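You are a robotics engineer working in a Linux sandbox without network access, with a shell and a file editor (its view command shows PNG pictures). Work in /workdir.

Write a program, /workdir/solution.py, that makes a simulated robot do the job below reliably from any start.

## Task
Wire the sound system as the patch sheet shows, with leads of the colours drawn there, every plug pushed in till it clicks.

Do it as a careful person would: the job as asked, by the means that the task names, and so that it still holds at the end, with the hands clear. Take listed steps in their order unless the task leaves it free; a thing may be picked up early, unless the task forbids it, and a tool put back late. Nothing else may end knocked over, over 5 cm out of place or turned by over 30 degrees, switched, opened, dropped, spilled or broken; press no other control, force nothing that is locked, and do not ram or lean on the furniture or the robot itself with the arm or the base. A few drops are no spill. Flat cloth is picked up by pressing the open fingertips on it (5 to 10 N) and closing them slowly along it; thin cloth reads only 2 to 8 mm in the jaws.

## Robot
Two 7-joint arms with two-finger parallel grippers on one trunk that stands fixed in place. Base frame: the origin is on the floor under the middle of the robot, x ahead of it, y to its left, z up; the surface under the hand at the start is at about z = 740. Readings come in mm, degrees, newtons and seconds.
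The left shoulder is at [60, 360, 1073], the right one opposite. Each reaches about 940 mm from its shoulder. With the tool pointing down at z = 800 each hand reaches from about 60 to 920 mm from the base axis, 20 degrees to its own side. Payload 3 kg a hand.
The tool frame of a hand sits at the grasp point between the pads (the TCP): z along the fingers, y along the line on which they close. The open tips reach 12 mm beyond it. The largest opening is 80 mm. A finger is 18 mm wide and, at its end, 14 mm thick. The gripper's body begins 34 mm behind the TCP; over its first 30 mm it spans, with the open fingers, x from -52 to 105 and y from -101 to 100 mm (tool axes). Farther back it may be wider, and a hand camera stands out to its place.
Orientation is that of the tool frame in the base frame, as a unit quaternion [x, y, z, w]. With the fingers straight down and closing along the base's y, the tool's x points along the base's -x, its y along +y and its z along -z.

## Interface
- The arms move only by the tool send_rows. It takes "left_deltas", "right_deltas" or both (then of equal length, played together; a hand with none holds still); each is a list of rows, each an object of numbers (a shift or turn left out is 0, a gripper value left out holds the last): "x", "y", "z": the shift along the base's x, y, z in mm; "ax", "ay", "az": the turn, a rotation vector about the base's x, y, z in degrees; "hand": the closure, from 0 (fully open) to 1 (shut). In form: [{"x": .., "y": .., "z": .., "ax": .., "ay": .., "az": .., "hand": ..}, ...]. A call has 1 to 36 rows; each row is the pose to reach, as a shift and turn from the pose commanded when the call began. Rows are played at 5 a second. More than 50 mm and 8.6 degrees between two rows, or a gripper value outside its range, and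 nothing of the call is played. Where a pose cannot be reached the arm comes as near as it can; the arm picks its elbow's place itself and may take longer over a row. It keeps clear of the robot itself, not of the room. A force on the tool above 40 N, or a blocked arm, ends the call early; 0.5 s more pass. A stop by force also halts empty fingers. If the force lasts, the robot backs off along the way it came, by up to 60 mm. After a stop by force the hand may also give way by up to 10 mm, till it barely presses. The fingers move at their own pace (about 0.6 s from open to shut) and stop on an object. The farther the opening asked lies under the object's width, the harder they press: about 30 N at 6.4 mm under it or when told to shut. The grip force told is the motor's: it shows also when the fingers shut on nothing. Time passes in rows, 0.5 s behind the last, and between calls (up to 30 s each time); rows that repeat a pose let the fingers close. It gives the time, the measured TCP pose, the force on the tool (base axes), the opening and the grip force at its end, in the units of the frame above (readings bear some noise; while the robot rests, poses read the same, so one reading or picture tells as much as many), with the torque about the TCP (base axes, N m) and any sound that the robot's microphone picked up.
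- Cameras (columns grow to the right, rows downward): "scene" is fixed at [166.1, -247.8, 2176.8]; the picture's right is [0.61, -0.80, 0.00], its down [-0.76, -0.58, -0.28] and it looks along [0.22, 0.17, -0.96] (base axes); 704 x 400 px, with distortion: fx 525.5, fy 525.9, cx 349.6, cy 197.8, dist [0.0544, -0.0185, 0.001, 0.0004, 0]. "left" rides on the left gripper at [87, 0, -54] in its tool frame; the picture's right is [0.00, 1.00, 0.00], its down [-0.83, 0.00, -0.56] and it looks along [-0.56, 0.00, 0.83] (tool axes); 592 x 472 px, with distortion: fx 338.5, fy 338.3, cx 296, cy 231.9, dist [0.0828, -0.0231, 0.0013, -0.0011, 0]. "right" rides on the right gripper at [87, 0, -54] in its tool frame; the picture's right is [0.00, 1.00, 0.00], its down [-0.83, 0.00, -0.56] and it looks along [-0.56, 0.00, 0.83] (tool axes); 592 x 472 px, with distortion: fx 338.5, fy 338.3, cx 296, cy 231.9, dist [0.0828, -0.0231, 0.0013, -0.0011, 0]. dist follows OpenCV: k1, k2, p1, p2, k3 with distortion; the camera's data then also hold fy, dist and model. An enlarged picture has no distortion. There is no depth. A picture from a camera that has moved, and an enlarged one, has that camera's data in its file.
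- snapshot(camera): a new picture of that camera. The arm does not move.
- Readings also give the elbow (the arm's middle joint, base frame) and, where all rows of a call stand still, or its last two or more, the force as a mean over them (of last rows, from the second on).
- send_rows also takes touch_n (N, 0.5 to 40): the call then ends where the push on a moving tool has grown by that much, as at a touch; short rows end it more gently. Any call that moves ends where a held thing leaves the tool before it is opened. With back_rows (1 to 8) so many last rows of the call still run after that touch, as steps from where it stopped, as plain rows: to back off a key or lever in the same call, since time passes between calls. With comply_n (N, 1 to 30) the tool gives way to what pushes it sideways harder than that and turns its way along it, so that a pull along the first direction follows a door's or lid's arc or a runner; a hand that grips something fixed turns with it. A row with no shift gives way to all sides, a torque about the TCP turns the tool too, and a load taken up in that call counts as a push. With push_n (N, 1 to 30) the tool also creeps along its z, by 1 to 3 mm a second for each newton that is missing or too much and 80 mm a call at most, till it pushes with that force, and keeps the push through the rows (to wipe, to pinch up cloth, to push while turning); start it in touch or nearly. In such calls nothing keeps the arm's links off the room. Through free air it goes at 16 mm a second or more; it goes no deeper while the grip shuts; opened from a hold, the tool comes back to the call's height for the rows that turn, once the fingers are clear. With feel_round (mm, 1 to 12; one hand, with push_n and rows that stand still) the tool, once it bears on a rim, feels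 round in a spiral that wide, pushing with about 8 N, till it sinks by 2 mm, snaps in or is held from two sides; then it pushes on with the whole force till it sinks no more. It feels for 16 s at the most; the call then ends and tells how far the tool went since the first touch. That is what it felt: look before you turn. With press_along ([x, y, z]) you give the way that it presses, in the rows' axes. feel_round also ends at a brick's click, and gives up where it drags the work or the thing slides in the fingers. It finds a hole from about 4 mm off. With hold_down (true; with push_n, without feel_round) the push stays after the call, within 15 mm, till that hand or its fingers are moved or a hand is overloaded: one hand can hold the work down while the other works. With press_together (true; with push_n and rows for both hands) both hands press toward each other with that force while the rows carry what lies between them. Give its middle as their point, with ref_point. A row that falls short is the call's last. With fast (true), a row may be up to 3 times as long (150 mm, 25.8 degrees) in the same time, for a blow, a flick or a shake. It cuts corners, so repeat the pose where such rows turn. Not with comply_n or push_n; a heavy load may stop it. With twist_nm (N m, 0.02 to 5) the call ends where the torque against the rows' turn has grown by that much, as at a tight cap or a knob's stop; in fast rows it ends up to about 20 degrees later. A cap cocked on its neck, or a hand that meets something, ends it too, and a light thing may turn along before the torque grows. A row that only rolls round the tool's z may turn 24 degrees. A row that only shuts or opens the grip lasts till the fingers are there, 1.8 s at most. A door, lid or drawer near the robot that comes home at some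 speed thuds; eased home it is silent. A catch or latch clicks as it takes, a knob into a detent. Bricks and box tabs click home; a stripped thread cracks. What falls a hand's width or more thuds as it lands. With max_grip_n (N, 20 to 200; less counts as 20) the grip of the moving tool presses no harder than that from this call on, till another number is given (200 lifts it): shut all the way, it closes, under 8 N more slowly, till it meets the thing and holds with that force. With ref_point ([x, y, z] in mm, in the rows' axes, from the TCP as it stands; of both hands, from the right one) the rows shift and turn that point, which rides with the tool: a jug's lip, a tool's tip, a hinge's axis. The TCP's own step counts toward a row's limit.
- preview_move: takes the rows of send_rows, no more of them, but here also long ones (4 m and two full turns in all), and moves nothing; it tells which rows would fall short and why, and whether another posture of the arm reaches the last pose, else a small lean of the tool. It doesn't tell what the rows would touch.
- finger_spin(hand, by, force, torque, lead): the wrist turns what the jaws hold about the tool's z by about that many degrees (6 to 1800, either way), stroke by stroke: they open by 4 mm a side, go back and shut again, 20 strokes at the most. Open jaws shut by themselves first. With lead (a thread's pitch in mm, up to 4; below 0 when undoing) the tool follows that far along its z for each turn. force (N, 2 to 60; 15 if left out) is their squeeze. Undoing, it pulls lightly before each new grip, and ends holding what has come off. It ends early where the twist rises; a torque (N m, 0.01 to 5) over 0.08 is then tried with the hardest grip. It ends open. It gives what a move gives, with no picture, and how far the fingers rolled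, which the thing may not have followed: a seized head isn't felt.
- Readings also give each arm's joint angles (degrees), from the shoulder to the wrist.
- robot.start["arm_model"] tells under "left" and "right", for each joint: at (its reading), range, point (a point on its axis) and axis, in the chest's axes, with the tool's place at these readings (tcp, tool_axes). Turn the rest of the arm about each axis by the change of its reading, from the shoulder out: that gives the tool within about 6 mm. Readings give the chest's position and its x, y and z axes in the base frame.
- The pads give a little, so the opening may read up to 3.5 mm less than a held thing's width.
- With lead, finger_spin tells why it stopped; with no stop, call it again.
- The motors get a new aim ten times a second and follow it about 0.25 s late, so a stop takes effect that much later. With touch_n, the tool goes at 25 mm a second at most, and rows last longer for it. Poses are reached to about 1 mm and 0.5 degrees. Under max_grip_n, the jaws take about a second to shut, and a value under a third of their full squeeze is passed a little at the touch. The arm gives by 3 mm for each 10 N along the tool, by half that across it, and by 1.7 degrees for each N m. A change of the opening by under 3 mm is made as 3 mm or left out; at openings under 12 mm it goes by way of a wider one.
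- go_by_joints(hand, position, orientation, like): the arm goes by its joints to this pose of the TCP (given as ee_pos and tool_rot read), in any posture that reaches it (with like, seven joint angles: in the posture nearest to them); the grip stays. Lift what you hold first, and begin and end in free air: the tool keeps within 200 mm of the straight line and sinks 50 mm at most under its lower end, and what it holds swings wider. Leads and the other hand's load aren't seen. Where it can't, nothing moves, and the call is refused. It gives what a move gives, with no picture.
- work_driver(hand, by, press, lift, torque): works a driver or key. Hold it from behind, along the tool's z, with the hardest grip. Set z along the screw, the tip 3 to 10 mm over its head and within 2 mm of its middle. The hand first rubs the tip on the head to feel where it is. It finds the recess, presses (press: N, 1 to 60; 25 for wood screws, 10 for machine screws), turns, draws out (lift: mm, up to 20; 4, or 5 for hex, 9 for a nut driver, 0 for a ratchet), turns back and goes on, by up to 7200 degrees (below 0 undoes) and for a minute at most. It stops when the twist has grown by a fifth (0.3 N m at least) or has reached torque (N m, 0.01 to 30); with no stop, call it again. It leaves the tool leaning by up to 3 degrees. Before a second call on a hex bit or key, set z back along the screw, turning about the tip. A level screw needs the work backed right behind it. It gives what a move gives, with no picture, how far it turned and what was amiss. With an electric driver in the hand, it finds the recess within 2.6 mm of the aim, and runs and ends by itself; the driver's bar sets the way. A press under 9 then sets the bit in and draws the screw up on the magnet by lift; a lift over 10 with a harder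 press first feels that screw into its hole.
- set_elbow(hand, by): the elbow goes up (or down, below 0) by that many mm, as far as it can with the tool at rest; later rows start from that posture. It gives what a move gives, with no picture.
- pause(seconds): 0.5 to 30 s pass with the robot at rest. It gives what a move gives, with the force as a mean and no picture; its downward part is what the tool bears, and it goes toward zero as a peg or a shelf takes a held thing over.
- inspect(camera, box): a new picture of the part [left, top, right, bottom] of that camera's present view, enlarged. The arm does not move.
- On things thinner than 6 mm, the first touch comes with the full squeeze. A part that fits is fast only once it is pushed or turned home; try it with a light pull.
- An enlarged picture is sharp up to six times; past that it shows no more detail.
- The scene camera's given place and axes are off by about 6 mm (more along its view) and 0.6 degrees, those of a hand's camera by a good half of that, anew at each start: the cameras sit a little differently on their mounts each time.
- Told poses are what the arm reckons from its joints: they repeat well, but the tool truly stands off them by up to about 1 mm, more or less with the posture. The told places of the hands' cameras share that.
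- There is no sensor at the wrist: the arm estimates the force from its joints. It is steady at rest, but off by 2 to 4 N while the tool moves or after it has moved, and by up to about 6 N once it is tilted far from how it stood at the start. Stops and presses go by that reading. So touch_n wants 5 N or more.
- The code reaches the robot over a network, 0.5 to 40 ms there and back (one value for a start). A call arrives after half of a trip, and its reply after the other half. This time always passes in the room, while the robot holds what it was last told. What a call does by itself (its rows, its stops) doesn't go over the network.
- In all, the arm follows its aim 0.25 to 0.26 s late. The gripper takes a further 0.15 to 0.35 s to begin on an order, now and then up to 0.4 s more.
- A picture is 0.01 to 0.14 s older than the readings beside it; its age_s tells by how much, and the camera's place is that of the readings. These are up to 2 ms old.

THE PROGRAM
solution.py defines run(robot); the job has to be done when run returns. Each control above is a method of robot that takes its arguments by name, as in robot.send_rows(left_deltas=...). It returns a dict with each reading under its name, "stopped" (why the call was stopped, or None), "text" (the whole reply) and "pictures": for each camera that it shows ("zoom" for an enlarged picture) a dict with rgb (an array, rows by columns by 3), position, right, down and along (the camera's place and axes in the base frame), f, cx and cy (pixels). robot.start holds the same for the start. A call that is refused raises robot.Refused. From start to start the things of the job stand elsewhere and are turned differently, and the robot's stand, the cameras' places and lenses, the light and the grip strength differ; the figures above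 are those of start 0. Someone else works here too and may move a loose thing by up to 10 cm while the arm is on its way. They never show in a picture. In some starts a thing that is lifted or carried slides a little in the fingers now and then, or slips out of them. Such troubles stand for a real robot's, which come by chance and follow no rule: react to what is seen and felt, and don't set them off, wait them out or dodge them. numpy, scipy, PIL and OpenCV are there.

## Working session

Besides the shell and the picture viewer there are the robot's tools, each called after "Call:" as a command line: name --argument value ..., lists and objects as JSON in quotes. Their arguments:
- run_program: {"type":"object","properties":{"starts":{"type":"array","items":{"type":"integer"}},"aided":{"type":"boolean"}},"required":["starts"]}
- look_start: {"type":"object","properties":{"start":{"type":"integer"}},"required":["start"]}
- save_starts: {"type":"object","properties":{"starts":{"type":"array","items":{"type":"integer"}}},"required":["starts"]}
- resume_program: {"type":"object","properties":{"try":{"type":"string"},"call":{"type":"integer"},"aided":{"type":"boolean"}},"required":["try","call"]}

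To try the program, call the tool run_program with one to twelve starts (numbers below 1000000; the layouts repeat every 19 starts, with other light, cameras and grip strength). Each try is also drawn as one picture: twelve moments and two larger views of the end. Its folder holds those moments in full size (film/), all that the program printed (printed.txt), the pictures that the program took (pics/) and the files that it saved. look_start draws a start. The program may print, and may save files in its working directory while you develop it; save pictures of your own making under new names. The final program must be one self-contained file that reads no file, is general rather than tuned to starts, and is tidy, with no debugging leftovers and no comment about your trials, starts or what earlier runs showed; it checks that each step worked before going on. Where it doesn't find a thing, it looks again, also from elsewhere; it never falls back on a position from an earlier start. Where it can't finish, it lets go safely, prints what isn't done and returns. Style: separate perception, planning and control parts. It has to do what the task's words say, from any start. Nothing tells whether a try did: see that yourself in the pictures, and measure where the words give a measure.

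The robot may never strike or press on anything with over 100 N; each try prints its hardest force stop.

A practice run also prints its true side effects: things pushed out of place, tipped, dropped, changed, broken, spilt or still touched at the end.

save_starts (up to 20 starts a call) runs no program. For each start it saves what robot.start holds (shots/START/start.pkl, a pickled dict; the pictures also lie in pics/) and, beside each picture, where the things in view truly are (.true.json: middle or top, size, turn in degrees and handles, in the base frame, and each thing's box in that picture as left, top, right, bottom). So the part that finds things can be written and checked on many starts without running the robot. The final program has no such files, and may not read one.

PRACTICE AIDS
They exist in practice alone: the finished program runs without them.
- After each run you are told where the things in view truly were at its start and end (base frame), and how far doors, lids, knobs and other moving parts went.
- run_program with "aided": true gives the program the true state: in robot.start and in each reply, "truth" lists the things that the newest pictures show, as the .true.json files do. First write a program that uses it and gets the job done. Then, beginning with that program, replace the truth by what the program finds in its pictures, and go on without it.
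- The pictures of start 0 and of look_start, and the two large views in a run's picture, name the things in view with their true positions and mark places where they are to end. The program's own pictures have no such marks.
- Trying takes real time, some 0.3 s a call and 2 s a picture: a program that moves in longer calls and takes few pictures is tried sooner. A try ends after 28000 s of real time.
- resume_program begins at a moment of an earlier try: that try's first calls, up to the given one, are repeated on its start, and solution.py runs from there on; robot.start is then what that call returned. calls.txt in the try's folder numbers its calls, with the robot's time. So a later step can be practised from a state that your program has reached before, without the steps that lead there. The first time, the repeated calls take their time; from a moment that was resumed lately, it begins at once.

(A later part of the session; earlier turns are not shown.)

View /workdir/v/scene0.png

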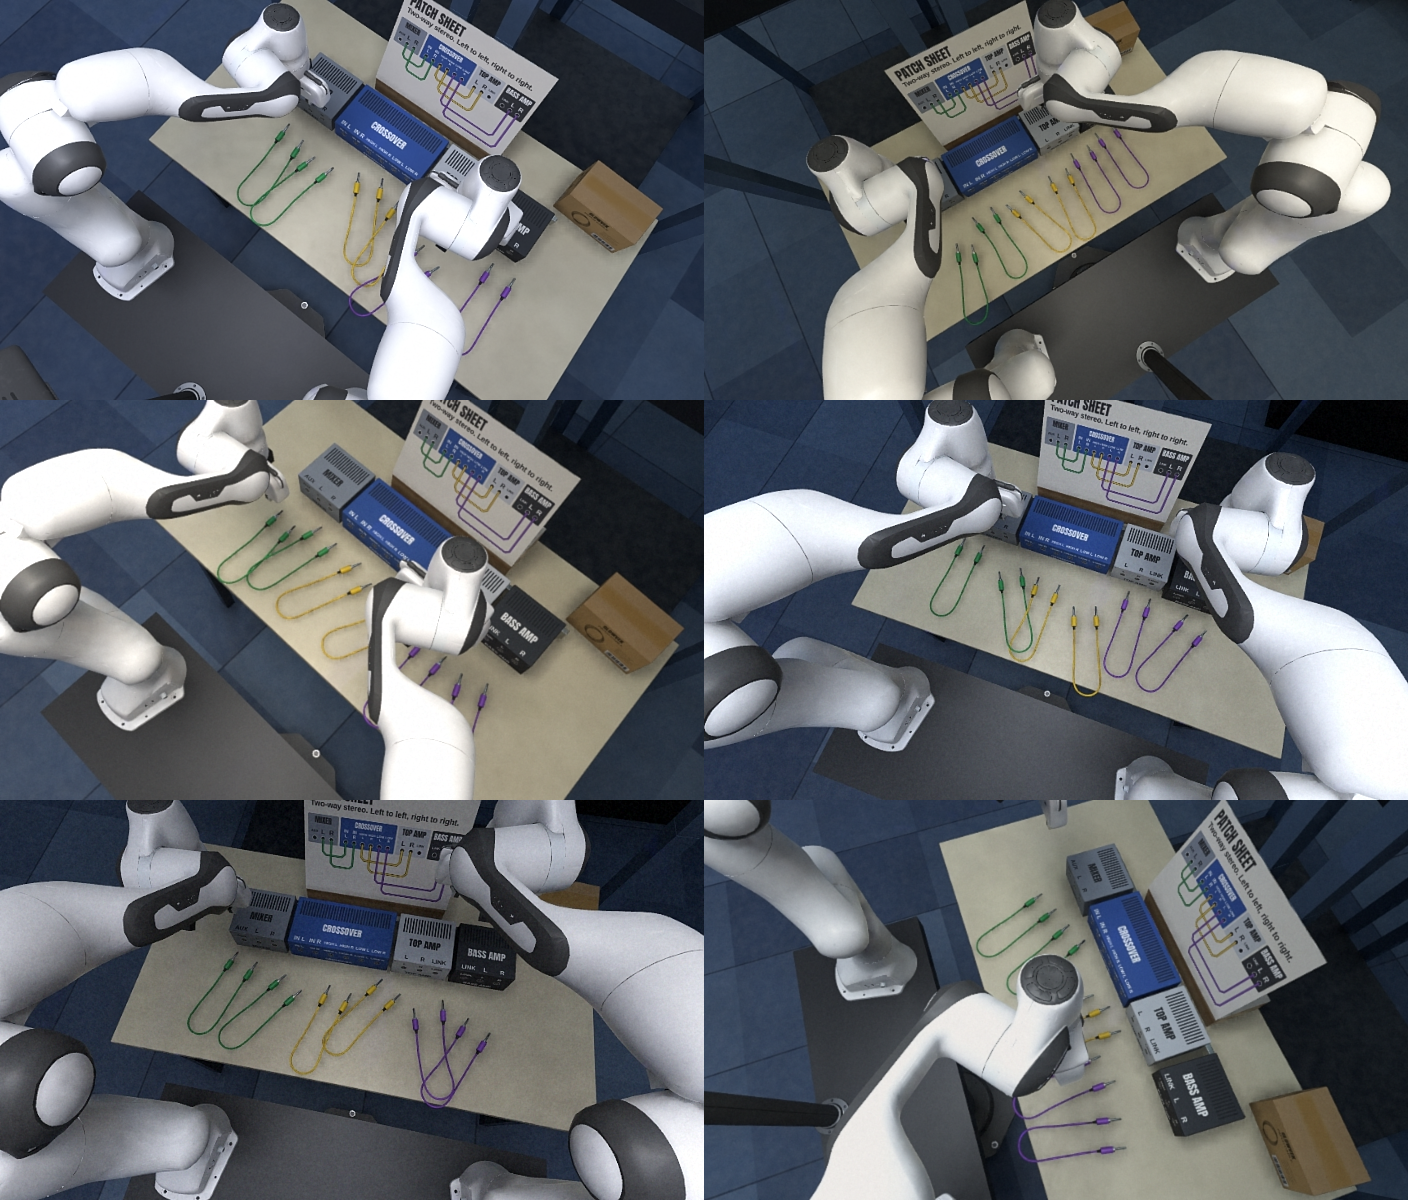

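View /workdir/v/scene1.png

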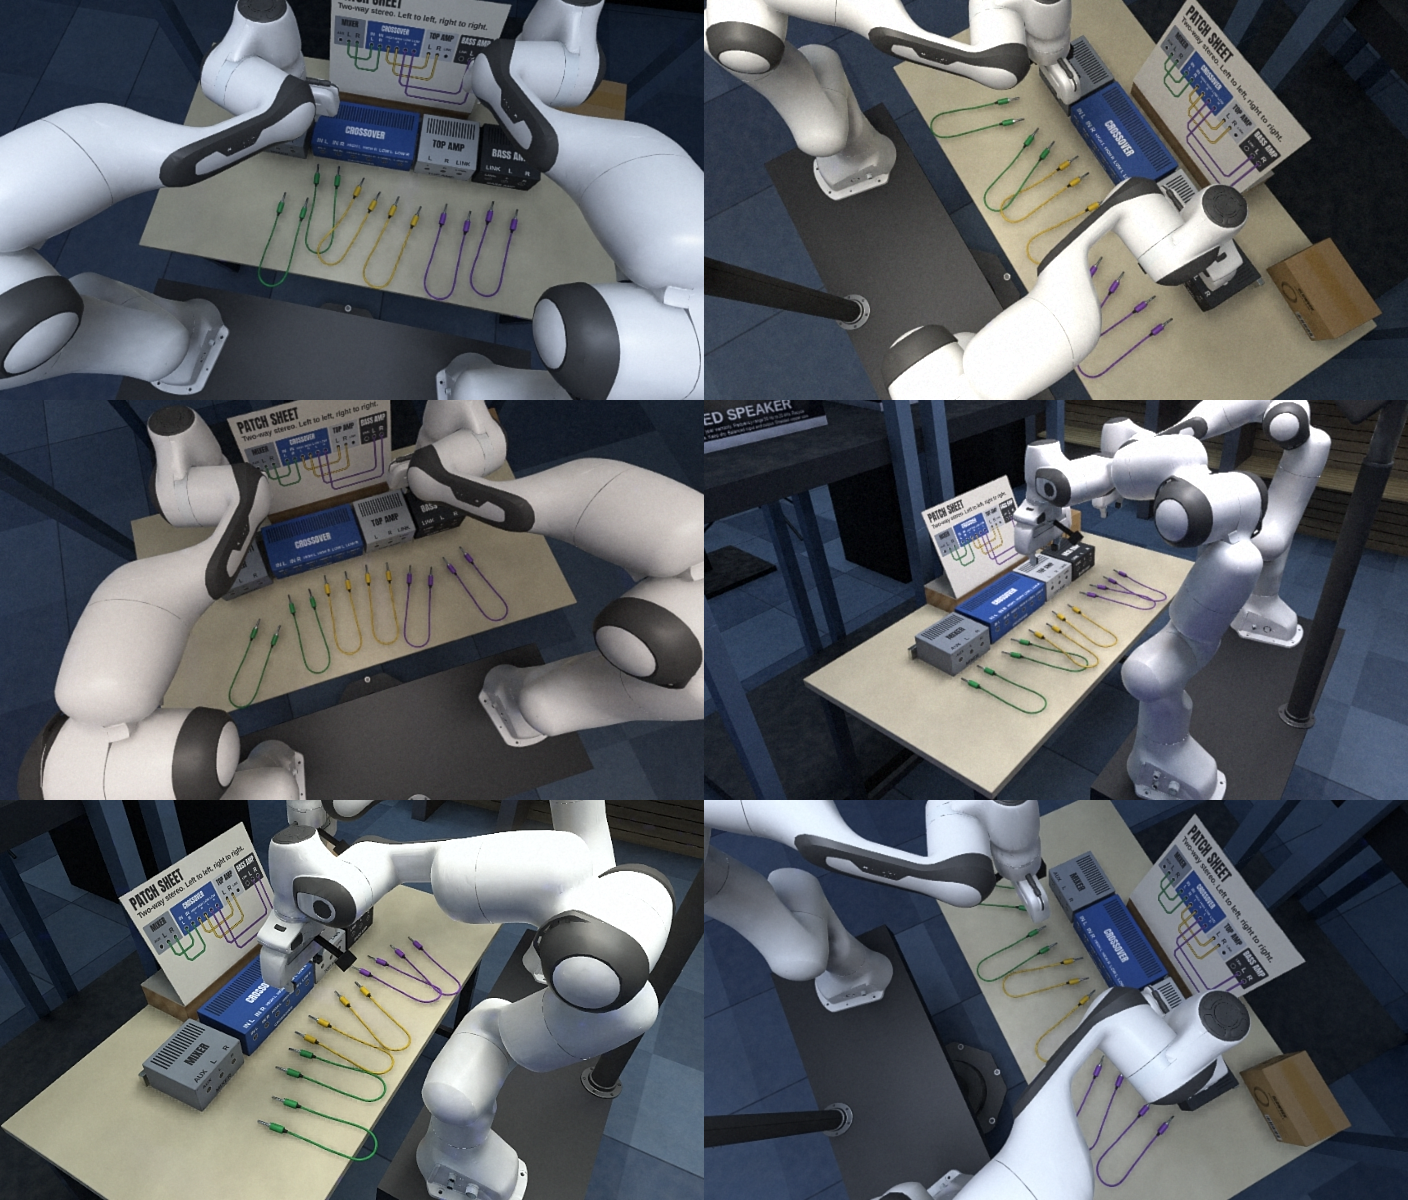

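View /workdir/v/scene2.png

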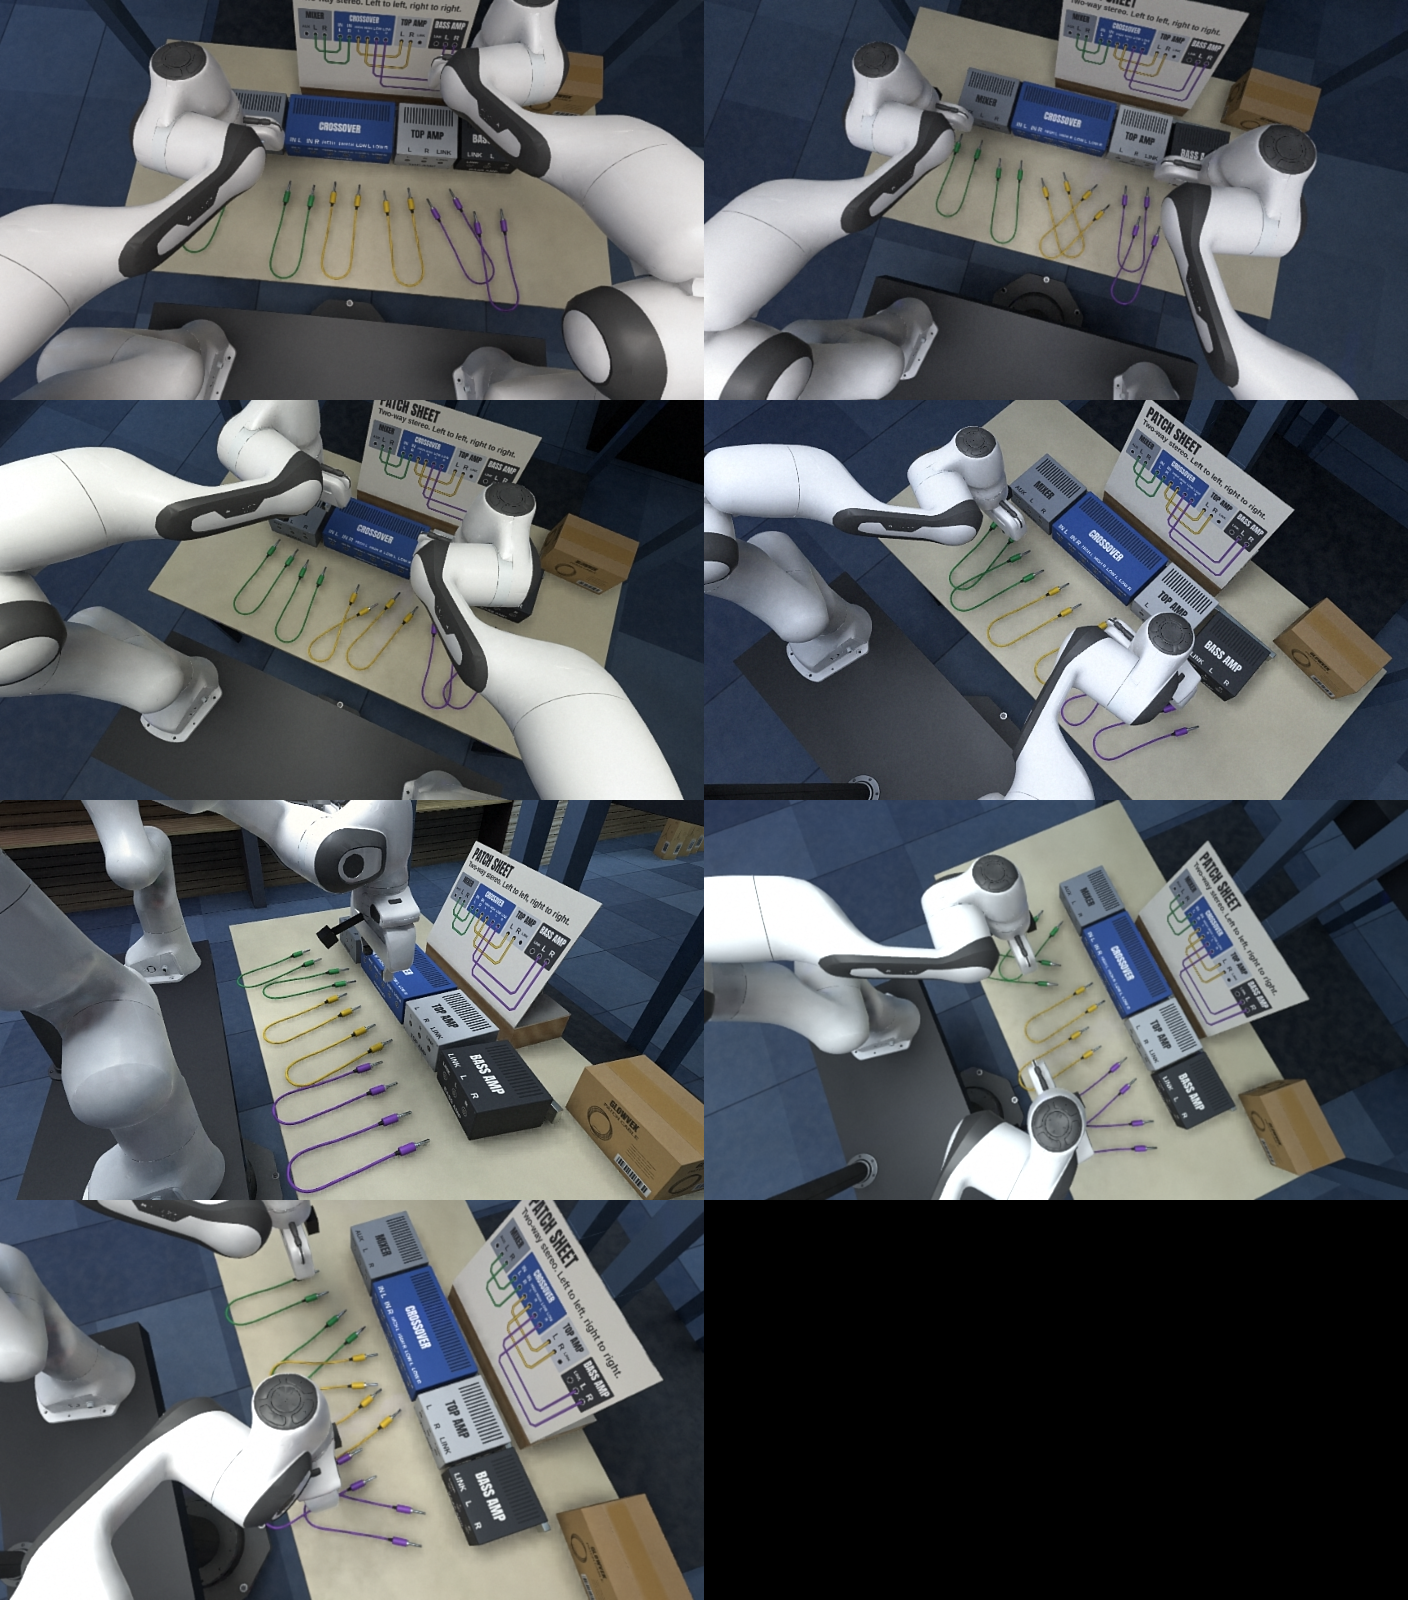

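```bash
cd /workdir; python3 - <<'E'
import json,pickle,numpy as np
for i in range(19):
    s=pickle.load(open(f'shots/{i}/start.pkl','rb'))
    T=json.load(open(f'shots/{i}/pics/000_scene.true.json'))['things']
    print(i, s['left_ee_pos'], s['right_ee_pos'], s['chest position'], s['pictures']['left']['f'], s['pictures']['right']['f'], s['pictures']['left']['rgb'].shape, set(t['name'] for t in T), len(T))
    print('   ', [(int(t['centre'][0]),int(t['centre'][1]),int(t['centre'][2]),int(t['yaw']+90)) for t in T if t['name']=='jack plug'])
E
cat > solution.py <<'E'
import numpy as np, pickle
from scipy.spatial.transform import Rotation as Rot
def go(robot, st, hand, pos, R, grip=None, **kw):
    p0=np.array(st[hand+'_ee_pos']); R0=Rot.from_quat(st[hand+'_tool_rot'])
    d=np.array(pos)-p0; rv=(R*R0.inv()).as_rotvec(degrees=True)
    n=int(max(1,np.ceil(np.linalg.norm(d)/40),np.ceil(np.linalg.norm(rv)/7)))
    rows=[]
    for k in range(1,n+1):
        s=k/n
        r=dict(x=d[0]*s,y=d[1]*s,z=d[2]*s,ax=rv[0]*s,ay=rv[1]*s,az=rv[2]*s)
        if grip is not None: r['hand']=grip
        rows.append({a:float(b) for a,b in r.items()})
    return robot.send_rows(**{hand+'_deltas':rows},**kw)
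DOWN=Rot.from_quat([0,1,0,0])
def tilt(a): return Rot.from_euler('y',-a,degrees=True)*DOWN
def run(robot):
    st=robot.start
    print(st.get('truth'))
    st=go(robot,st,'left',[500,400,1050],DOWN)
    print(st['text']); print(st.keys(), st['pictures'].keys())
    st=go(robot,st,'right',[600,-150,1000],tilt(30))
    print(st['text'])
    r=robot.snapshot(camera='right'); print(r['text'])
    r=robot.inspect(camera='right',box=[100,100,500,400]); print(r['text']); print({a:(b if a!='rgb' else b.shape) for a,b in r['pictures']['zoom'].items()})
    st=go(robot,st,'right',[590,-150,810],tilt(25))
    print(st['text'])
    r=robot.snapshot(camera='right')
    r=robot.inspect(camera='right',box=[196,120,396,280]); print({a:(b if a!='rgb' else b.shape) for a,b in r['pictures']['zoom'].items()})
    r=robot.inspect(camera='right',box=[246,160,346,240]); print({a:(b if a!='rgb' else b.shape) for a,b in r['pictures']['zoom'].items()})
    st=go(robot,st,'right',[590,-150,810],tilt(0))
    r=robot.snapshot(camera='right')
    st=go(robot,st,'right',[520,-150,950],tilt(-30))
    print(st['text'])
    r=robot.snapshot(camera='right')
    r=robot.snapshot(camera='scene')
E
```

```text
0 [578.7, 230.0, 1029.5] [545.4, -273.3, 1082.2] [-0.1, 0.1, 1073.2] 338.5 338.5 (472, 592, 3) {'jack lead', 'jack plug'} 16
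    [(544, 281, 748, 4), (530, 215, 748, 8), (510, 167, 748, -14), (517, 103, 748, -12), (554, 11, 748, 29), (580, -52, 748, 26), (553, -115, 748, 2), (562, -182, 748, 3), (492, -235, 748, -16), (469, -298, 748, -21)]
1 [588.3, 345.5, 1046.0] [611.6, -111.9, 1068.1] [0.1, 0.0, 1073.2] 338.5 338.5 (472, 592, 3) {'jack lead', 'jack plug'} 16
    [(433, 378, 748, -19), (402, 332, 748, -14), (484, 274, 748, 8), (483, 207, 748, 2), (463, 146, 748, 17), (483, 81, 748, 17), (475, -22, 748, -6), (469, -90, 748, -6), (508, -137, 748, -3), (505, -205, 748, -3)]
2 [512.0, 410.1, 1053.8] [535.5, -94.4, 1084.4] [-0.0, -0.1, 1073.0] 338.5 338.5 (472, 592, 3) {'jack lead', 'jack plug'} 16
    [(572, 467, 748, 1), (562, 404, 748, 3), (611, 357, 748, -14), (603, 288, 748, -11), (608, 204, 748, -23), (581, 141, 748, -23), (610, 28, 748, -26), (580, -33, 748, -26), (560, -82, 748, 1), (561, -150, 748, 1)]
3 [517.5, 245.1, 1067.4] [582.1, -268.8, 1071.2] [0.1, -0.1, 1073.0] 338.5 338.5 (472, 592, 3) {'jack lead', 'jack plug'} 16
    [(522, 392, 748, -3), (519, 324, 748, -3), (455, 226, 748, 29), (489, 167, 748, 29), (476, 117, 748, 3), (472, 49, 748, -2), (422, -27, 748, 20), (445, -91, 748, 20), (524, -161, 748, -2), (522, -229, 748, -2)]
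4 [547.9, 394.5, 1024.5] [623.4, -179.2, 1110.8] [0.0, 0.1, 1072.9] 338.5 338.5 (472, 592, 3) {'jack lead', 'jack plug'} 16
    [(531, 428, 748, -18), (510, 363, 748, -18), (491, 279, 748, -35), (452, 223, 748, -35), (477, 134, 748, -14), (465, 71, 748, -17), (529, -2, 748, -34), (494, -59, 748, -35), (452, -131, 748, 14), (492, -206, 748, 8)]
5 [552.2, 419.3, 1110.2] [406.3, -60.1, 1087.3] [0.0, 0.1, 1073.1] 338.5 338.5 (472, 592, 3) {'jack lead', 'jack plug'} 16
    [(508, 427, 748, 21), (532, 364, 748, 21), (551, 298, 748, 24), (578, 236, 748, 25), (532, 137, 748, 221), (539, 82, 750, 179), (570, 34, 748, 4), (573, -35, 748, -3), (495, -86, 748, 5), (508, -156, 748, 1)]
6 [527.3, 156.0, 1091.5] [636.0, -283.1, 1083.2] [-0.2, 0.0, 1072.9] 338.5 338.5 (472, 592, 3) {'jack lead', 'jack plug'} 16
    [(424, 217, 748, -4), (420, 149, 748, -4), (530, 135, 748, 6), (533, 74, 748, 5), (511, 7, 748, -15), (477, -44, 748, -18), (472, -102, 748, -15), (454, -167, 748, -15), (474, -243, 748, -8), (464, -310, 748, -8)]
7 [504.8, 128.7, 1117.6] [534.6, -322.7, 1100.9] [-0.1, -0.0, 1073.0] 338.5 338.5 (472, 592, 3) {'jack lead', 'jack plug'} 16
    [(469, 306, 748, -19), (447, 242, 748, -19), (467, 170, 748, 24), (484, 113, 748, 24), (514, 52, 748, 4), (513, -4, 748, 2), (517, -91, 748, -3), (514, -159, 748, -3), (418, -232, 748, 23), (445, -294, 748, 23)]
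8 [651.1, 223.0, 1082.6] [613.0, -237.7, 1047.9] [0.1, 0.0, 1073.2] 338.5 338.5 (472, 592, 3) {'jack lead', 'jack plug'} 16
    [(452, 315, 748, -35), (412, 259, 748, -35), (494, 189, 748, 0), (494, 121, 748, 0), (522, 64, 748, -5), (516, -4, 748, -5), (518, -72, 748, -11), (505, -139, 748, -11), (476, -202, 748, -23), (450, -264, 748, -23)]
9 [483.1, 207.7, 1124.2] [543.6, -257.6, 1070.4] [0.0, -0.2, 1073.0] 338.5 338.5 (472, 592, 3) {'jack lead', 'jack plug'} 16
    [(622, 384, 748, 1), (622, 316, 748, 1), (604, 216, 748, 13), (621, 149, 748, 12), (605, 89, 748, -9), (578, 30, 748, -13), (604, -38, 748, -17), (584, -103, 748, -17), (593, -212, 748, 11), (589, -279, 748, 11)]
10 [418.7, 337.8, 1089.0] [637.3, -8.5, 1079.3] [-0.1, 0.3, 1073.1] 338.5 338.5 (472, 592, 3) {'jack lead', 'jack plug'} 16
    [(424, 490, 748, 9), (434, 423, 748, 9), (478, 350, 748, 8), (484, 287, 748, 9), (502, 240, 748, -1), (503, 176, 748, -2), (495, 76, 748, -25), (466, 14, 748, -25), (506, -49, 748, -5), (488, -114, 748, -4)]
11 [522.8, 179.7, 1121.9] [621.4, -241.7, 1095.8] [-0.1, -0.0, 1073.0] 338.5 338.5 (472, 592, 3) {'jack lead', 'jack plug'} 16
    [(627, 387, 748, -36), (588, 332, 748, -36), (578, 247, 748, 4), (582, 179, 748, 4), (632, 108, 748, -14), (615, 42, 748, -14), (614, -19, 748, 15), (632, -85, 748, 15), (544, -217, 748, 37), (585, -271, 748, 37)]
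12 [478.2, 250.6, 1056.5] [644.7, -219.7, 1043.1] [0.3, 0.1, 1073.2] 338.5 338.5 (472, 592, 3) {'jack lead', 'jack plug'} 16
    [(525, 407, 748, -15), (508, 341, 748, -15), (478, 195, 748, -5), (472, 128, 748, -5), (487, 68, 748, -3), (484, 0, 748, -3), (474, -77, 748, 12), (488, -144, 748, 12), (466, -208, 748, 31), (500, -268, 748, 30)]
13 [599.3, 342.5, 1025.2] [575.4, -258.4, 1121.2] [-0.1, -0.1, 1073.1] 338.5 338.5 (472, 592, 3) {'jack lead', 'jack plug'} 16
    [(617, 371, 748, -3), (613, 303, 748, -3), (571, 224, 748, 9), (582, 157, 748, 9), (548, 69, 748, 30), (582, 8, 748, 28), (571, -68, 748, -29), (520, -120, 748, -31), (587, -178, 748, 8), (598, -245, 748, 8)]
14 [513.2, 191.8, 1109.0] [488.0, -171.4, 1066.2] [-0.1, 0.0, 1073.0] 338.5 338.5 (472, 592, 3) {'jack lead', 'jack plug'} 16
    [(516, 350, 748, -7), (508, 282, 748, -7), (489, 230, 748, 3), (489, 169, 748, 4), (477, 53, 748, 181), (449, -1, 750, 142), (505, -59, 748, -17), (485, -124, 748, -17), (486, -198, 748, 15), (493, -264, 748, 10)]
15 [484.2, 191.9, 1043.1] [451.3, -284.2, 1084.6] [-0.1, -0.2, 1072.9] 338.5 338.5 (472, 592, 3) {'jack lead', 'jack plug'} 16
    [(566, 307, 748, 10), (574, 238, 748, 8), (534, 184, 748, -16), (519, 115, 748, -16), (541, 37, 748, -16), (522, -28, 748, -16), (560, -123, 748, -15), (542, -189, 748, -15), (522, -226, 750, 193), (517, -297, 748, 150)]
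16 [510.0, 192.2, 1098.8] [467.2, -237.8, 1027.3] [-0.1, 0.1, 1072.9] 338.5 338.5 (472, 592, 3) {'jack lead', 'jack plug'} 16
    [(433, 292, 748, 17), (453, 227, 748, 17), (513, 155, 748, -2), (511, 87, 748, -2), (467, 28, 748, 14), (484, -38, 748, 14), (492, -120, 748, 14), (508, -186, 748, 14), (457, -237, 748, 4), (462, -305, 748, 4)]
17 [474.6, 317.0, 1065.7] [405.4, -62.6, 1070.4] [-0.1, 0.0, 1072.9] 338.5 338.5 (472, 592, 3) {'jack lead', 'jack plug'} 16
    [(588, 488, 748, 28), (632, 427, 748, 28), (564, 329, 748, -35), (527, 272, 748, -29), (625, 209, 748, 7), (633, 142, 748, 7), (552, 89, 748, 7), (560, 21, 748, 7), (616, -46, 748, 14), (613, -113, 748, 16)]
18 [571.7, 367.3, 1019.8] [483.6, -37.0, 1031.7] [-0.0, 0.1, 1073.2] 338.5 338.5 (472, 592, 3) {'jack lead', 'jack plug'} 16
    [(603, 483, 748, 4), (607, 415, 748, 4), (638, 338, 748, 25), (669, 279, 748, 25), (670, 216, 748, -7), (644, 147, 748, -15), (650, 110, 748, 22), (676, 47, 748, 22), (556, -6, 748, 11), (567, -73, 748, 7)]
```

Call:
run_program --starts '[0]' --aided true

```text
start 0: the program ran to its end; ended at 8 s after 13 calls; force stops 0; side effects: none; picture: runs/003_start0/film.png
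truly, at the start (base frame, mm): jack lead middle [399.0, 239.0, 745.0]; jack plug middle [544.0, 281.0, 748.0], turned -86.0 degrees; jack plug middle [530.0, 215.0, 748.0], turned -82.0 degrees; jack lead middle [378.0, 160.0, 745.0]; jack plug middle [510.0, 167.0, 748.0], turned -104.0 degrees; jack plug middle [517.0, 103.0, 748.0], turned -102.0 degrees; jack lead middle [444.0, -84.0, 743.0]; jack plug middle [554.0, 11.0, 748.0], turned -61.0 degrees; jack plug middle [580.0, -52.0, 748.0], turned -64.0 degrees; jack lead middle [419.0, -157.0, 746.0]; jack plug middle [553.0, -115.0, 748.0], turned -88.0 degrees; jack plug middle [562.0, -182.0, 748.0], turned -87.0 degrees; jack lead middle [350.0, -220.0, 745.0]; jack plug middle [492.0, -235.0, 748.0], turned -106.0 degrees; jack plug middle [469.0, -298.0, 748.0], turned -111.0 degrees; jack lead middle [428.0, -460.0, 743.0]
truly, at the end (base frame, mm): jack lead middle [399.0, 239.0, 745.0]; jack plug middle [544.0, 281.0, 748.0], turned -86.0 degrees; jack plug middle [530.0, 215.0, 748.0], turned -82.0 degrees; jack lead middle [378.0, 160.0, 745.0]; jack plug middle [510.0, 167.0, 748.0], turned -104.0 degrees; jack plug middle [517.0, 103.0, 748.0], turned -102.0 degrees; jack lead middle [444.0, -84.0, 743.0]; jack plug middle [554.0, 11.0, 748.0], turned -61.0 degrees; jack plug middle [580.0, -52.0, 748.0], turned -64.0 degrees; jack lead middle [419.0, -157.0, 746.0]; jack plug middle [553.0, -115.0, 748.0], turned -88.0 degrees; jack plug middle [562.0, -182.0, 748.0], turned -87.0 degrees; jack lead middle [350.0, -220.0, 745.0]; jack plug middle [492.0, -235.0, 748.0], turned -106.0 degrees; jack plug middle [469.0, -298.0, 748.0], turned -111.0 degrees; jack plug middle [567.0, -491.0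, 748.0], turned -89.0 degrees
ool's z of: [60.0, -260.0]
chest position: [-0.0, 0.2, 1073.2]
chest axes: [[1.0, 0.0001, -0.0001], [-0.0001, 1.0, -0.0001], [0.0001, 0.0001, 1.0]]
taken
1.52 times; it has an f, cx and cy of its own
{'position': array([ 498.6, -149.5, 1004.5]), 'right': array([-0.0012,  1.    , -0.0014]), 'down': array([0.4361, 0.0018, 0.8999]), 'along': array([ 8.999e-01,  5.000e-04, -4.361e-01]), 'f': 513.7, 'cx': 289.7, 'cy': 212.0, 'age_s': 0.101, 'rgb': (476, 592, 3)}
t: 4.9
left_ee_pos: [500.0, 400.3, 1050.2]
left_tool_rot: [-0.001, 1.0, 0.0, 0.0]
left_force: [0.7, -2.4, 1.1]
left_torque: [0.31, 0.11, -0.13]
left_gripper_width: 80.0
left_grip_force: 0.0
left_joint angles: [0.6, -16.9, -5.5, 140.2, -2.0, 56.7, -3.6]
left_elbow: [47.0, 367.9, 1398.8]
right_ee_pos: [590.5, -149.8, 809.4]
right_tool_rot: [-0.001, 0.976, 0.0, 0.218]
right_force: [-0.1, 1.4, -1.3]
right_torque: [0.0, 0.01, -0.09]
right_gripper_width: 80.0
right_grip_force: 0.1
right_joint angles: [18.2, 28.8, -3.0, 125.9, -79.0, 5.3, 93.6]
right_elbow: [273.8, -294.1, 1309.9]
right joints allow a turn about the tool's z of: [150.0, -300.0]
chest position: [0.1, 0.1, 1073.2]
chest axes: [[1.0, 0.0001, -0.0001], [-0.0001, 1.0, 0.0], [0.0001, 0.0, 1.0]]
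{'position': array([ 490. , -149.1,  821.4]), 'right': array([-0.0013,  1.    , -0.0014]), 'down': array([0.5089, 0.0018, 0.8608]), 'along': array([ 8.608e-01,  4.000e-04, -5.089e-01]), 'f': 1009.5, 'cx': 295.7, 'cy': 332.2, 'age_s': 0.081, 'rgb': (476, 592, 3)}
{'position': array([ 489.9, -149.2,  821.5]), 'right': array([-0.0013,  1.    , -0.0013]), 'down': array([0.5089, 0.0018, 0.8608]), 'along': array([ 8.608e-01,  4.000e-04, -5.089e-01]), 'f': 2007.9, 'cx': 295.9, 'cy': 426.8, 'age_s': 0.097, 'rgb': (476, 592, 3)}
t: 8.0
left_ee_pos: [500.0, 400.0, 1050.2]
left_tool_rot: [0.0, 1.0, 0.0, 0.0]
left_force: [0.8, -2.1, 0.2]
left_torque: [0.31, 0.11, -0.1]
left_gripper_width: 80.0
left_grip_force: 0.0
left_joint angles: [0.6, -16.9, -5.5, 140.2, -1.9, 56.7, -3.6]
left_elbow: [47.0, 367.9, 1398.8]
right_ee_pos: [520.0, -150.2, 950.0]
right_tool_rot: [0.001, 0.966, 0.002, -0.258]
right_force: [-1.1, -2.4, 0.8]
right_torque: [0.1, -0.02, -0.3]
right_gripper_width: 80.0
right_grip_force: 0.1
right_joint angles: [-19.8, 23.3, 44.0, 111.9, -3.3, 78.4, 27.3]
right_elbow: [248.0, -367.1, 1340.1]
right joints allow a turn about the tool's z of: [100.0, -270.0]
chest position: [-0.1, -0.0, 1073.2]
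chest axes: [[1.0, -0.0001, 0.0], [0.0001, 1.0, 0.0], [0.0, 0.0, 1.0]]
```

```bash
cd /workdir/runs/003_start0; ls -R; cat calls.txt; head -c 7000 printed.txt | tail -c 3000
```

```text
.:
calls.txt
film
film.png
pics
printed.txt
solution.py

./film:
00_0s.png
01_0s.png
02_5s.png
03_5s.png
04_5s.png
05_5s.png
06_8s.png
07_8s.png
08_8s.png
09_8s.png
10_8s.png
11_8s.png

./pics:
000_left.json
000_left.png
000_right.json
000_right.png
000_scene.json
000_scene.png
003_right.json
003_right.png
004_zoom.json
004_zoom.png
006_right.json
006_right.png
007_zoom.json
007_zoom.png
008_zoom.json
008_zoom.png
011_right.json
011_right.png
013_right.json
013_right.png
014_scene.json
014_scene.png
1 1.6 s send_rows
2 3.2 s send_rows
3 3.2 s snapshot
4 3.2 s inspect
5 4.9 s send_rows
6 4.9 s snapshot
7 5.0 s inspect
8 5.0 s inspect
9 6.3 s send_rows
10 6.4 s snapshot
11 8.0 s send_rows
12 8.0 s snapshot
13 8.1 s snapshot
que: [0.14, 0.17, -0.16]
left_gripper_width: 80.0
left_grip_force: 0.1
left_joint angles: [0.6, -16.9, -5.5, 140.2, -2.0, 56.7, -3.6]
left_elbow: [47.0, 367.9, 1398.8]
right_ee_pos: [599.6, -149.9, 1000.7]
right_tool_rot: [-0.001, 0.966, 0.0, 0.258]
right_force: [1.1, -0.7, -0.8]
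right_torque: [0.16, 0.06, -0.01]
right_gripper_width: 80.0
right_grip_force: 0.2
right_joint angles: [6.9, 2.7, 12.8, 135.4, -38.0, 16.8, 53.7]
right_elbow: [152.9, -330.1, 1385.0]
right joints allow a turn about the tool's z of: [60.0, -260.0]
chest position: [-0.0, 0.2, 1073.2]
chest axes: [[1.0, 0.0001, -0.0001], [-0.0001, 1.0, -0.0001], [0.0001, 0.0001, 1.0]]
taken
1.52 times; it has an f, cx and cy of its own
{'position': array([ 498.6, -149.5, 1004.5]), 'right': array([-0.0012,  1.    , -0.0014]), 'down': array([0.4361, 0.0018, 0.8999]), 'along': array([ 8.999e-01,  5.000e-04, -4.361e-01]), 'f': 513.7, 'cx': 289.7, 'cy': 212.0, 'age_s': 0.101, 'rgb': (476, 592, 3)}
t: 4.9
left_ee_pos: [500.0, 400.3, 1050.2]
left_tool_rot: [-0.001, 1.0, 0.0, 0.0]
left_force: [0.7, -2.4, 1.1]
left_torque: [0.31, 0.11, -0.13]
left_gripper_width: 80.0
left_grip_force: 0.0
left_joint angles: [0.6, -16.9, -5.5, 140.2, -2.0, 56.7, -3.6]
left_elbow: [47.0, 367.9, 1398.8]
right_ee_pos: [590.5, -149.8, 809.4]
right_tool_rot: [-0.001, 0.976, 0.0, 0.218]
right_force: [-0.1, 1.4, -1.3]
right_torque: [0.0, 0.01, -0.09]
right_gripper_width: 80.0
right_grip_force: 0.1
right_joint angles: [18.2, 28.8, -3.0, 125.9, -79.0, 5.3, 93.6]
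right_elbow: [273.8, -294.1, 1309.9]
right joints allow a turn about the tool's z of: [150.0, -300.0]
chest position: [0.1, 0.1, 1073.2]
chest axes: [[1.0, 0.0001, -0.0001], [-0.0001, 1.0, 0.0], [0.0001, 0.0, 1.0]]
{'position': array([ 490. , -149.1,  821.4]), 'right': array([-0.0013,  1.    , -0.0014]), 'down': array([0.5089, 0.0018, 0.8608]), 'along': array([ 8.608e-01,  4.000e-04, -5.089e-01]), 'f': 1009.5, 'cx': 295.7, 'cy': 332.2, 'age_s': 0.081, 'rgb': (476, 592, 3)}
{'position': array([ 489.9, -149.2,  821.5]), 'right': array([-0.0013,  1.    , -0.0013]), 'down': array([0.5089, 0.0018, 0.8608]), 'along': array([ 8.608e-01,  4.000e-04, -5.089e-01]), 'f': 2007.9, 'cx': 295.9, 'cy': 426.8, 'age_s': 0.097, 'rgb': (476, 592, 3)}
t: 8.0
left_ee_pos: [500.0, 400.0, 1050.2]
left_tool_rot: [0.0, 1.0, 0.0, 0.0]
left_force: [0.8, -2.1, 0.2]
left_torque: [0.31, 0.11, -0.1]
left_gripper_width: 80.0
left_grip_force: 0.0
left_joint angles: [0.6, -16.9, -5.5, 140.2, -1.9, 56.7, -3.6]
left_elbow: [47.0, 367.9, 1398.8]
right_ee_pos: [520.0, -150.2, 950.0]
right_tool_rot: [0.001, 0.966, 0.002, -0.258]
right_force: [-1.1, -2.4, 0.8]
right_torque: [0.1, -0.02, -0.3]
right_gripper_width: 80.0
right_grip_force: 0.1
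right_joint angles: [-19.8, 23.3, 44.0, 111.9, -3.3, 78.4, 27.3]
right_elbow: [248.0, -367.1, 1340.1]
right joints allow a turn about the tool's z of: [100.0, -270.0]
chest position: [-0.1, -0.0, 1073.2]
chest axes: [[1.0, -0.0001, 0.0], [0.0001, 1.0, 0.0], [0.0, 0.0, 1.0]]
```

View /workdir/runs/003_start0/film.png

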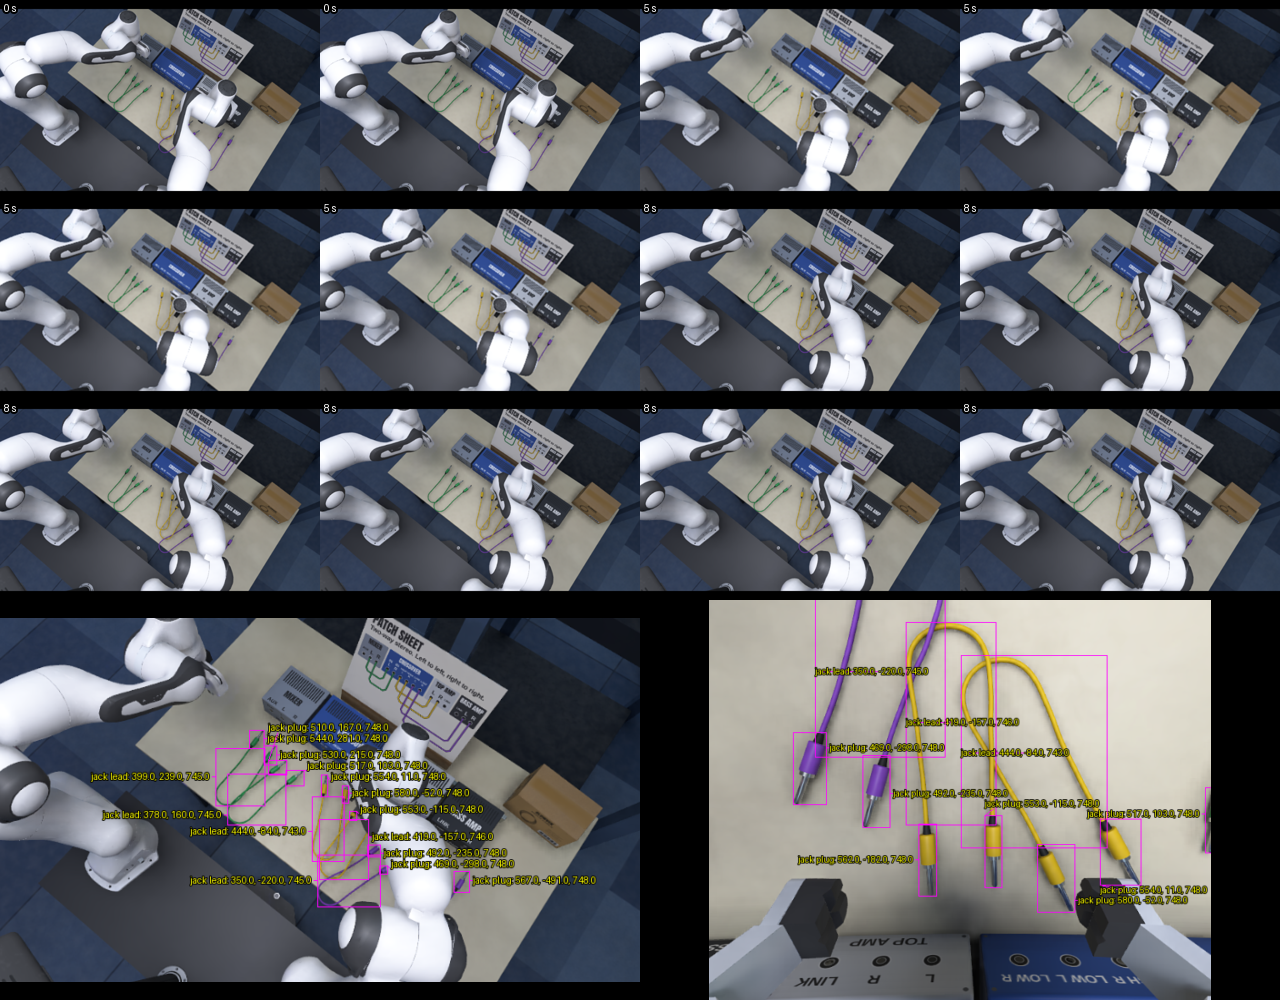

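```bash
cd /workdir; cat > mont.py <<'E'
import sys
from PIL import Image, ImageDraw
def mont(files,out,cols=2,rot=False,scale=1):
    ims=[Image.open(f).convert('RGB') for f in files]
    if rot: ims=[i.rotate(180) for i in ims]
    if scale!=1: ims=[i.resize((int(i.width*scale),int(i.height*scale)),Image.LANCZOS) for i in ims]
    w=max(i.width for i in ims); h=max(i.height for i in ims)
    W=Image.new('RGB',(w*cols,h*((len(ims)+cols-1)//cols)))
    for j,i in enumerate(ims):
        ImageDraw.Draw(i).text((3,3),files[j].split('/')[-1],fill=(255,0,0))
        W.paste(i,(w*(j%cols),h*(j//cols)))
    W.save(out)
if __name__=='__main__':
    import argparse
    p=argparse.ArgumentParser(); p.add_argument('files',nargs='+'); p.add_argument('-o',default='/workdir/v/m.png'); p.add_argument('-c',type=int,default=2); p.add_argument('-r',action='store_true'); p.add_argument('-s',type=float,default=1)
    a=p.parse_args(); mont(a.files,a.o,a.c,a.r,a.s)
E
cd runs/003_start0/pics; python3 /workdir/mont.py -r -c 3 003_right.png 004_zoom.png 006_right.png 007_zoom.png 008_zoom.png 011_right.png
```

```text
(no output)
```

View /workdir/v/m.png

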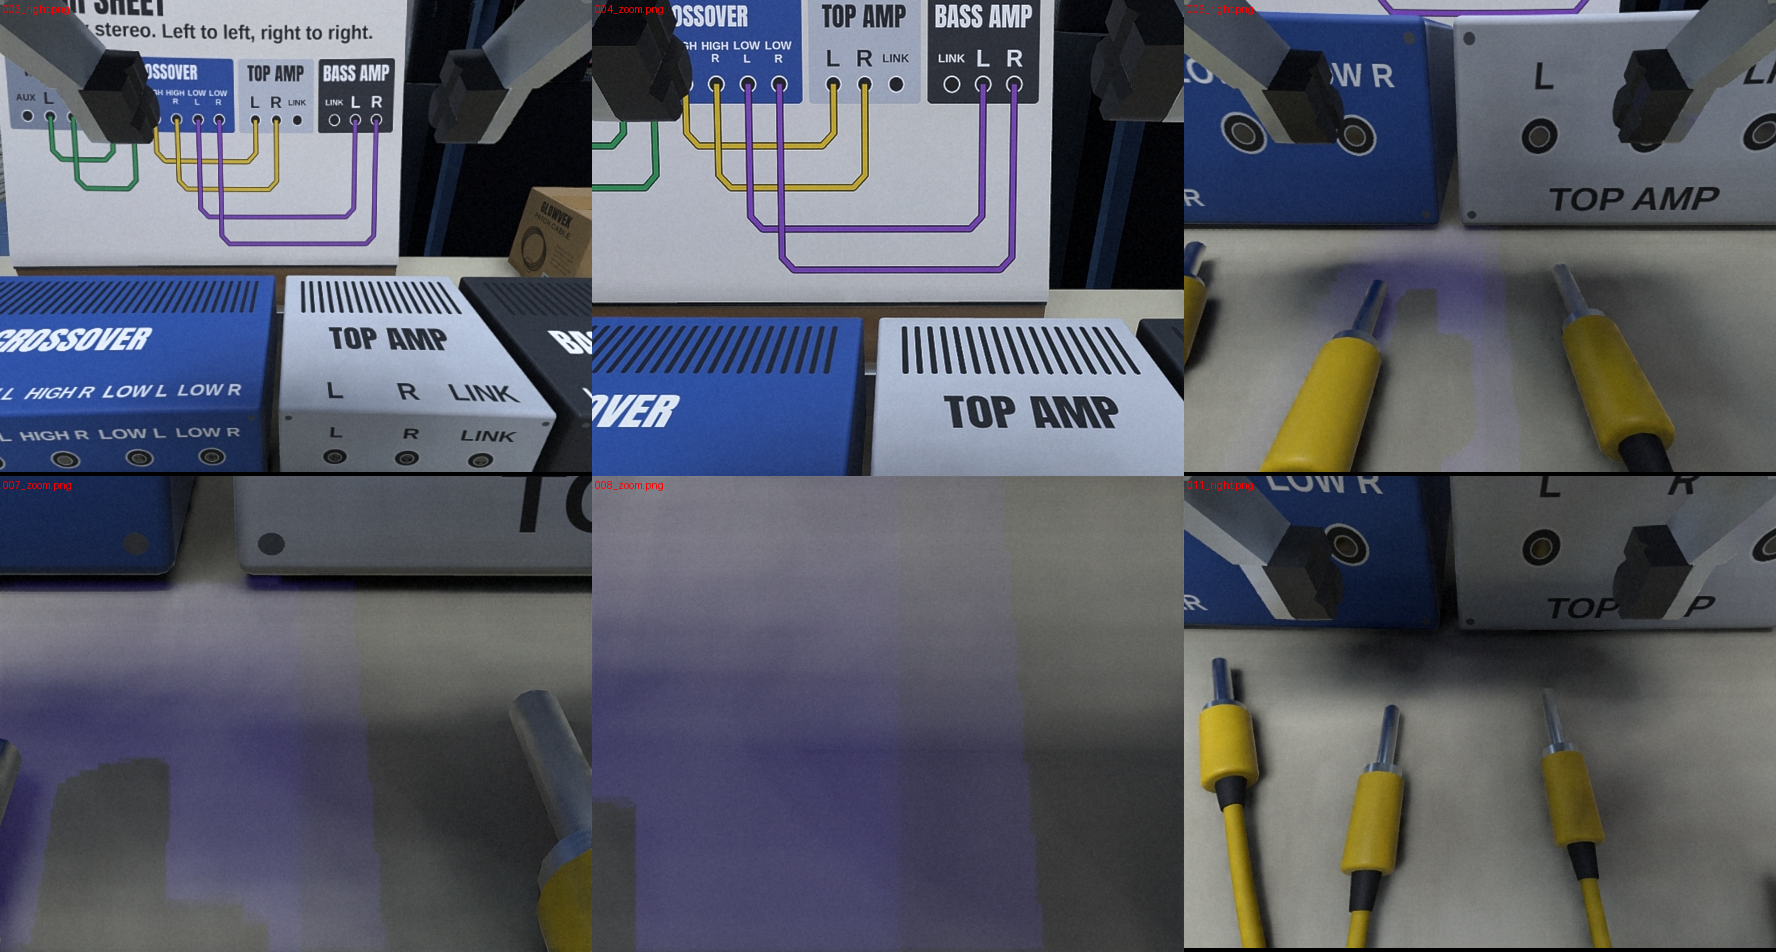

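```bash
cd /workdir; cat > solution.py <<'E'
import numpy as np, pickle
from scipy.spatial.transform import Rotation as Rot
def go(robot, st, hand, pos, R, grip=None, **kw):
    p0=np.array(st[hand+'_ee_pos']); R0=Rot.from_quat(st[hand+'_tool_rot'])
    d=np.array(pos)-p0; rv=(R*R0.inv()).as_rotvec(degrees=True)
    n=int(max(1,np.ceil(np.linalg.norm(d)/40),np.ceil(np.linalg.norm(rv)/7)))
    rows=[]
    for k in list(range(1,n+1))+[n,n]:
        s=k/n
        r=dict(x=d[0]*s,y=d[1]*s,z=d[2]*s,ax=rv[0]*s,ay=rv[1]*s,az=rv[2]*s)
        if grip is not None: r['hand']=grip
        rows.append({a:float(b) for a,b in r.items()})
    st=robot.send_rows(**{hand+'_deltas':rows},**kw)
    print(hand,pos,st[hand+'_ee_pos'],st[hand+'_joint angles'],st['stopped'])
    return st
DOWN=Rot.from_quat([0,1,0,0])
def tilt(a,yaw=0): return Rot.from_euler('z',yaw,degrees=True)*Rot.from_euler('y',-a,degrees=True)*DOWN
def run(robot):
    st=robot.start
    st=go(robot,st,'left',[500,400,1050],DOWN)
    for p,t,y in [([560,-300,900],10,0),([560,-150,900],10,0),([560,0,900],10,0),([600,-170,830],5,0),([560,-170,850],15,30),([560,-170,850],15,-30),([600,-170,1000],-20,0),([620,-60,1020],30,0)]:
        st=go(robot,st,'right',p,tilt(t,y)); robot.snapshot(camera='right')
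    # look at the other hand
    st=go(robot,st,'right',[520,-50,900],tilt(0,0),grip=0.8)
    st=go(robot,st,'left',[480,200,900],tilt(45,-90))
    robot.snapshot(camera='left')
    st=go(robot,st,'right',[500,-50,900],tilt(0,90),grip=0.8)
    robot.snapshot(camera='left')
    st=go(robot,st,'right',[500,-50,900],tilt(0,90),grip=0.0)
    robot.snapshot(camera='left')
    robot.snapshot(camera='scene')
E
```

```text
(no output)
```

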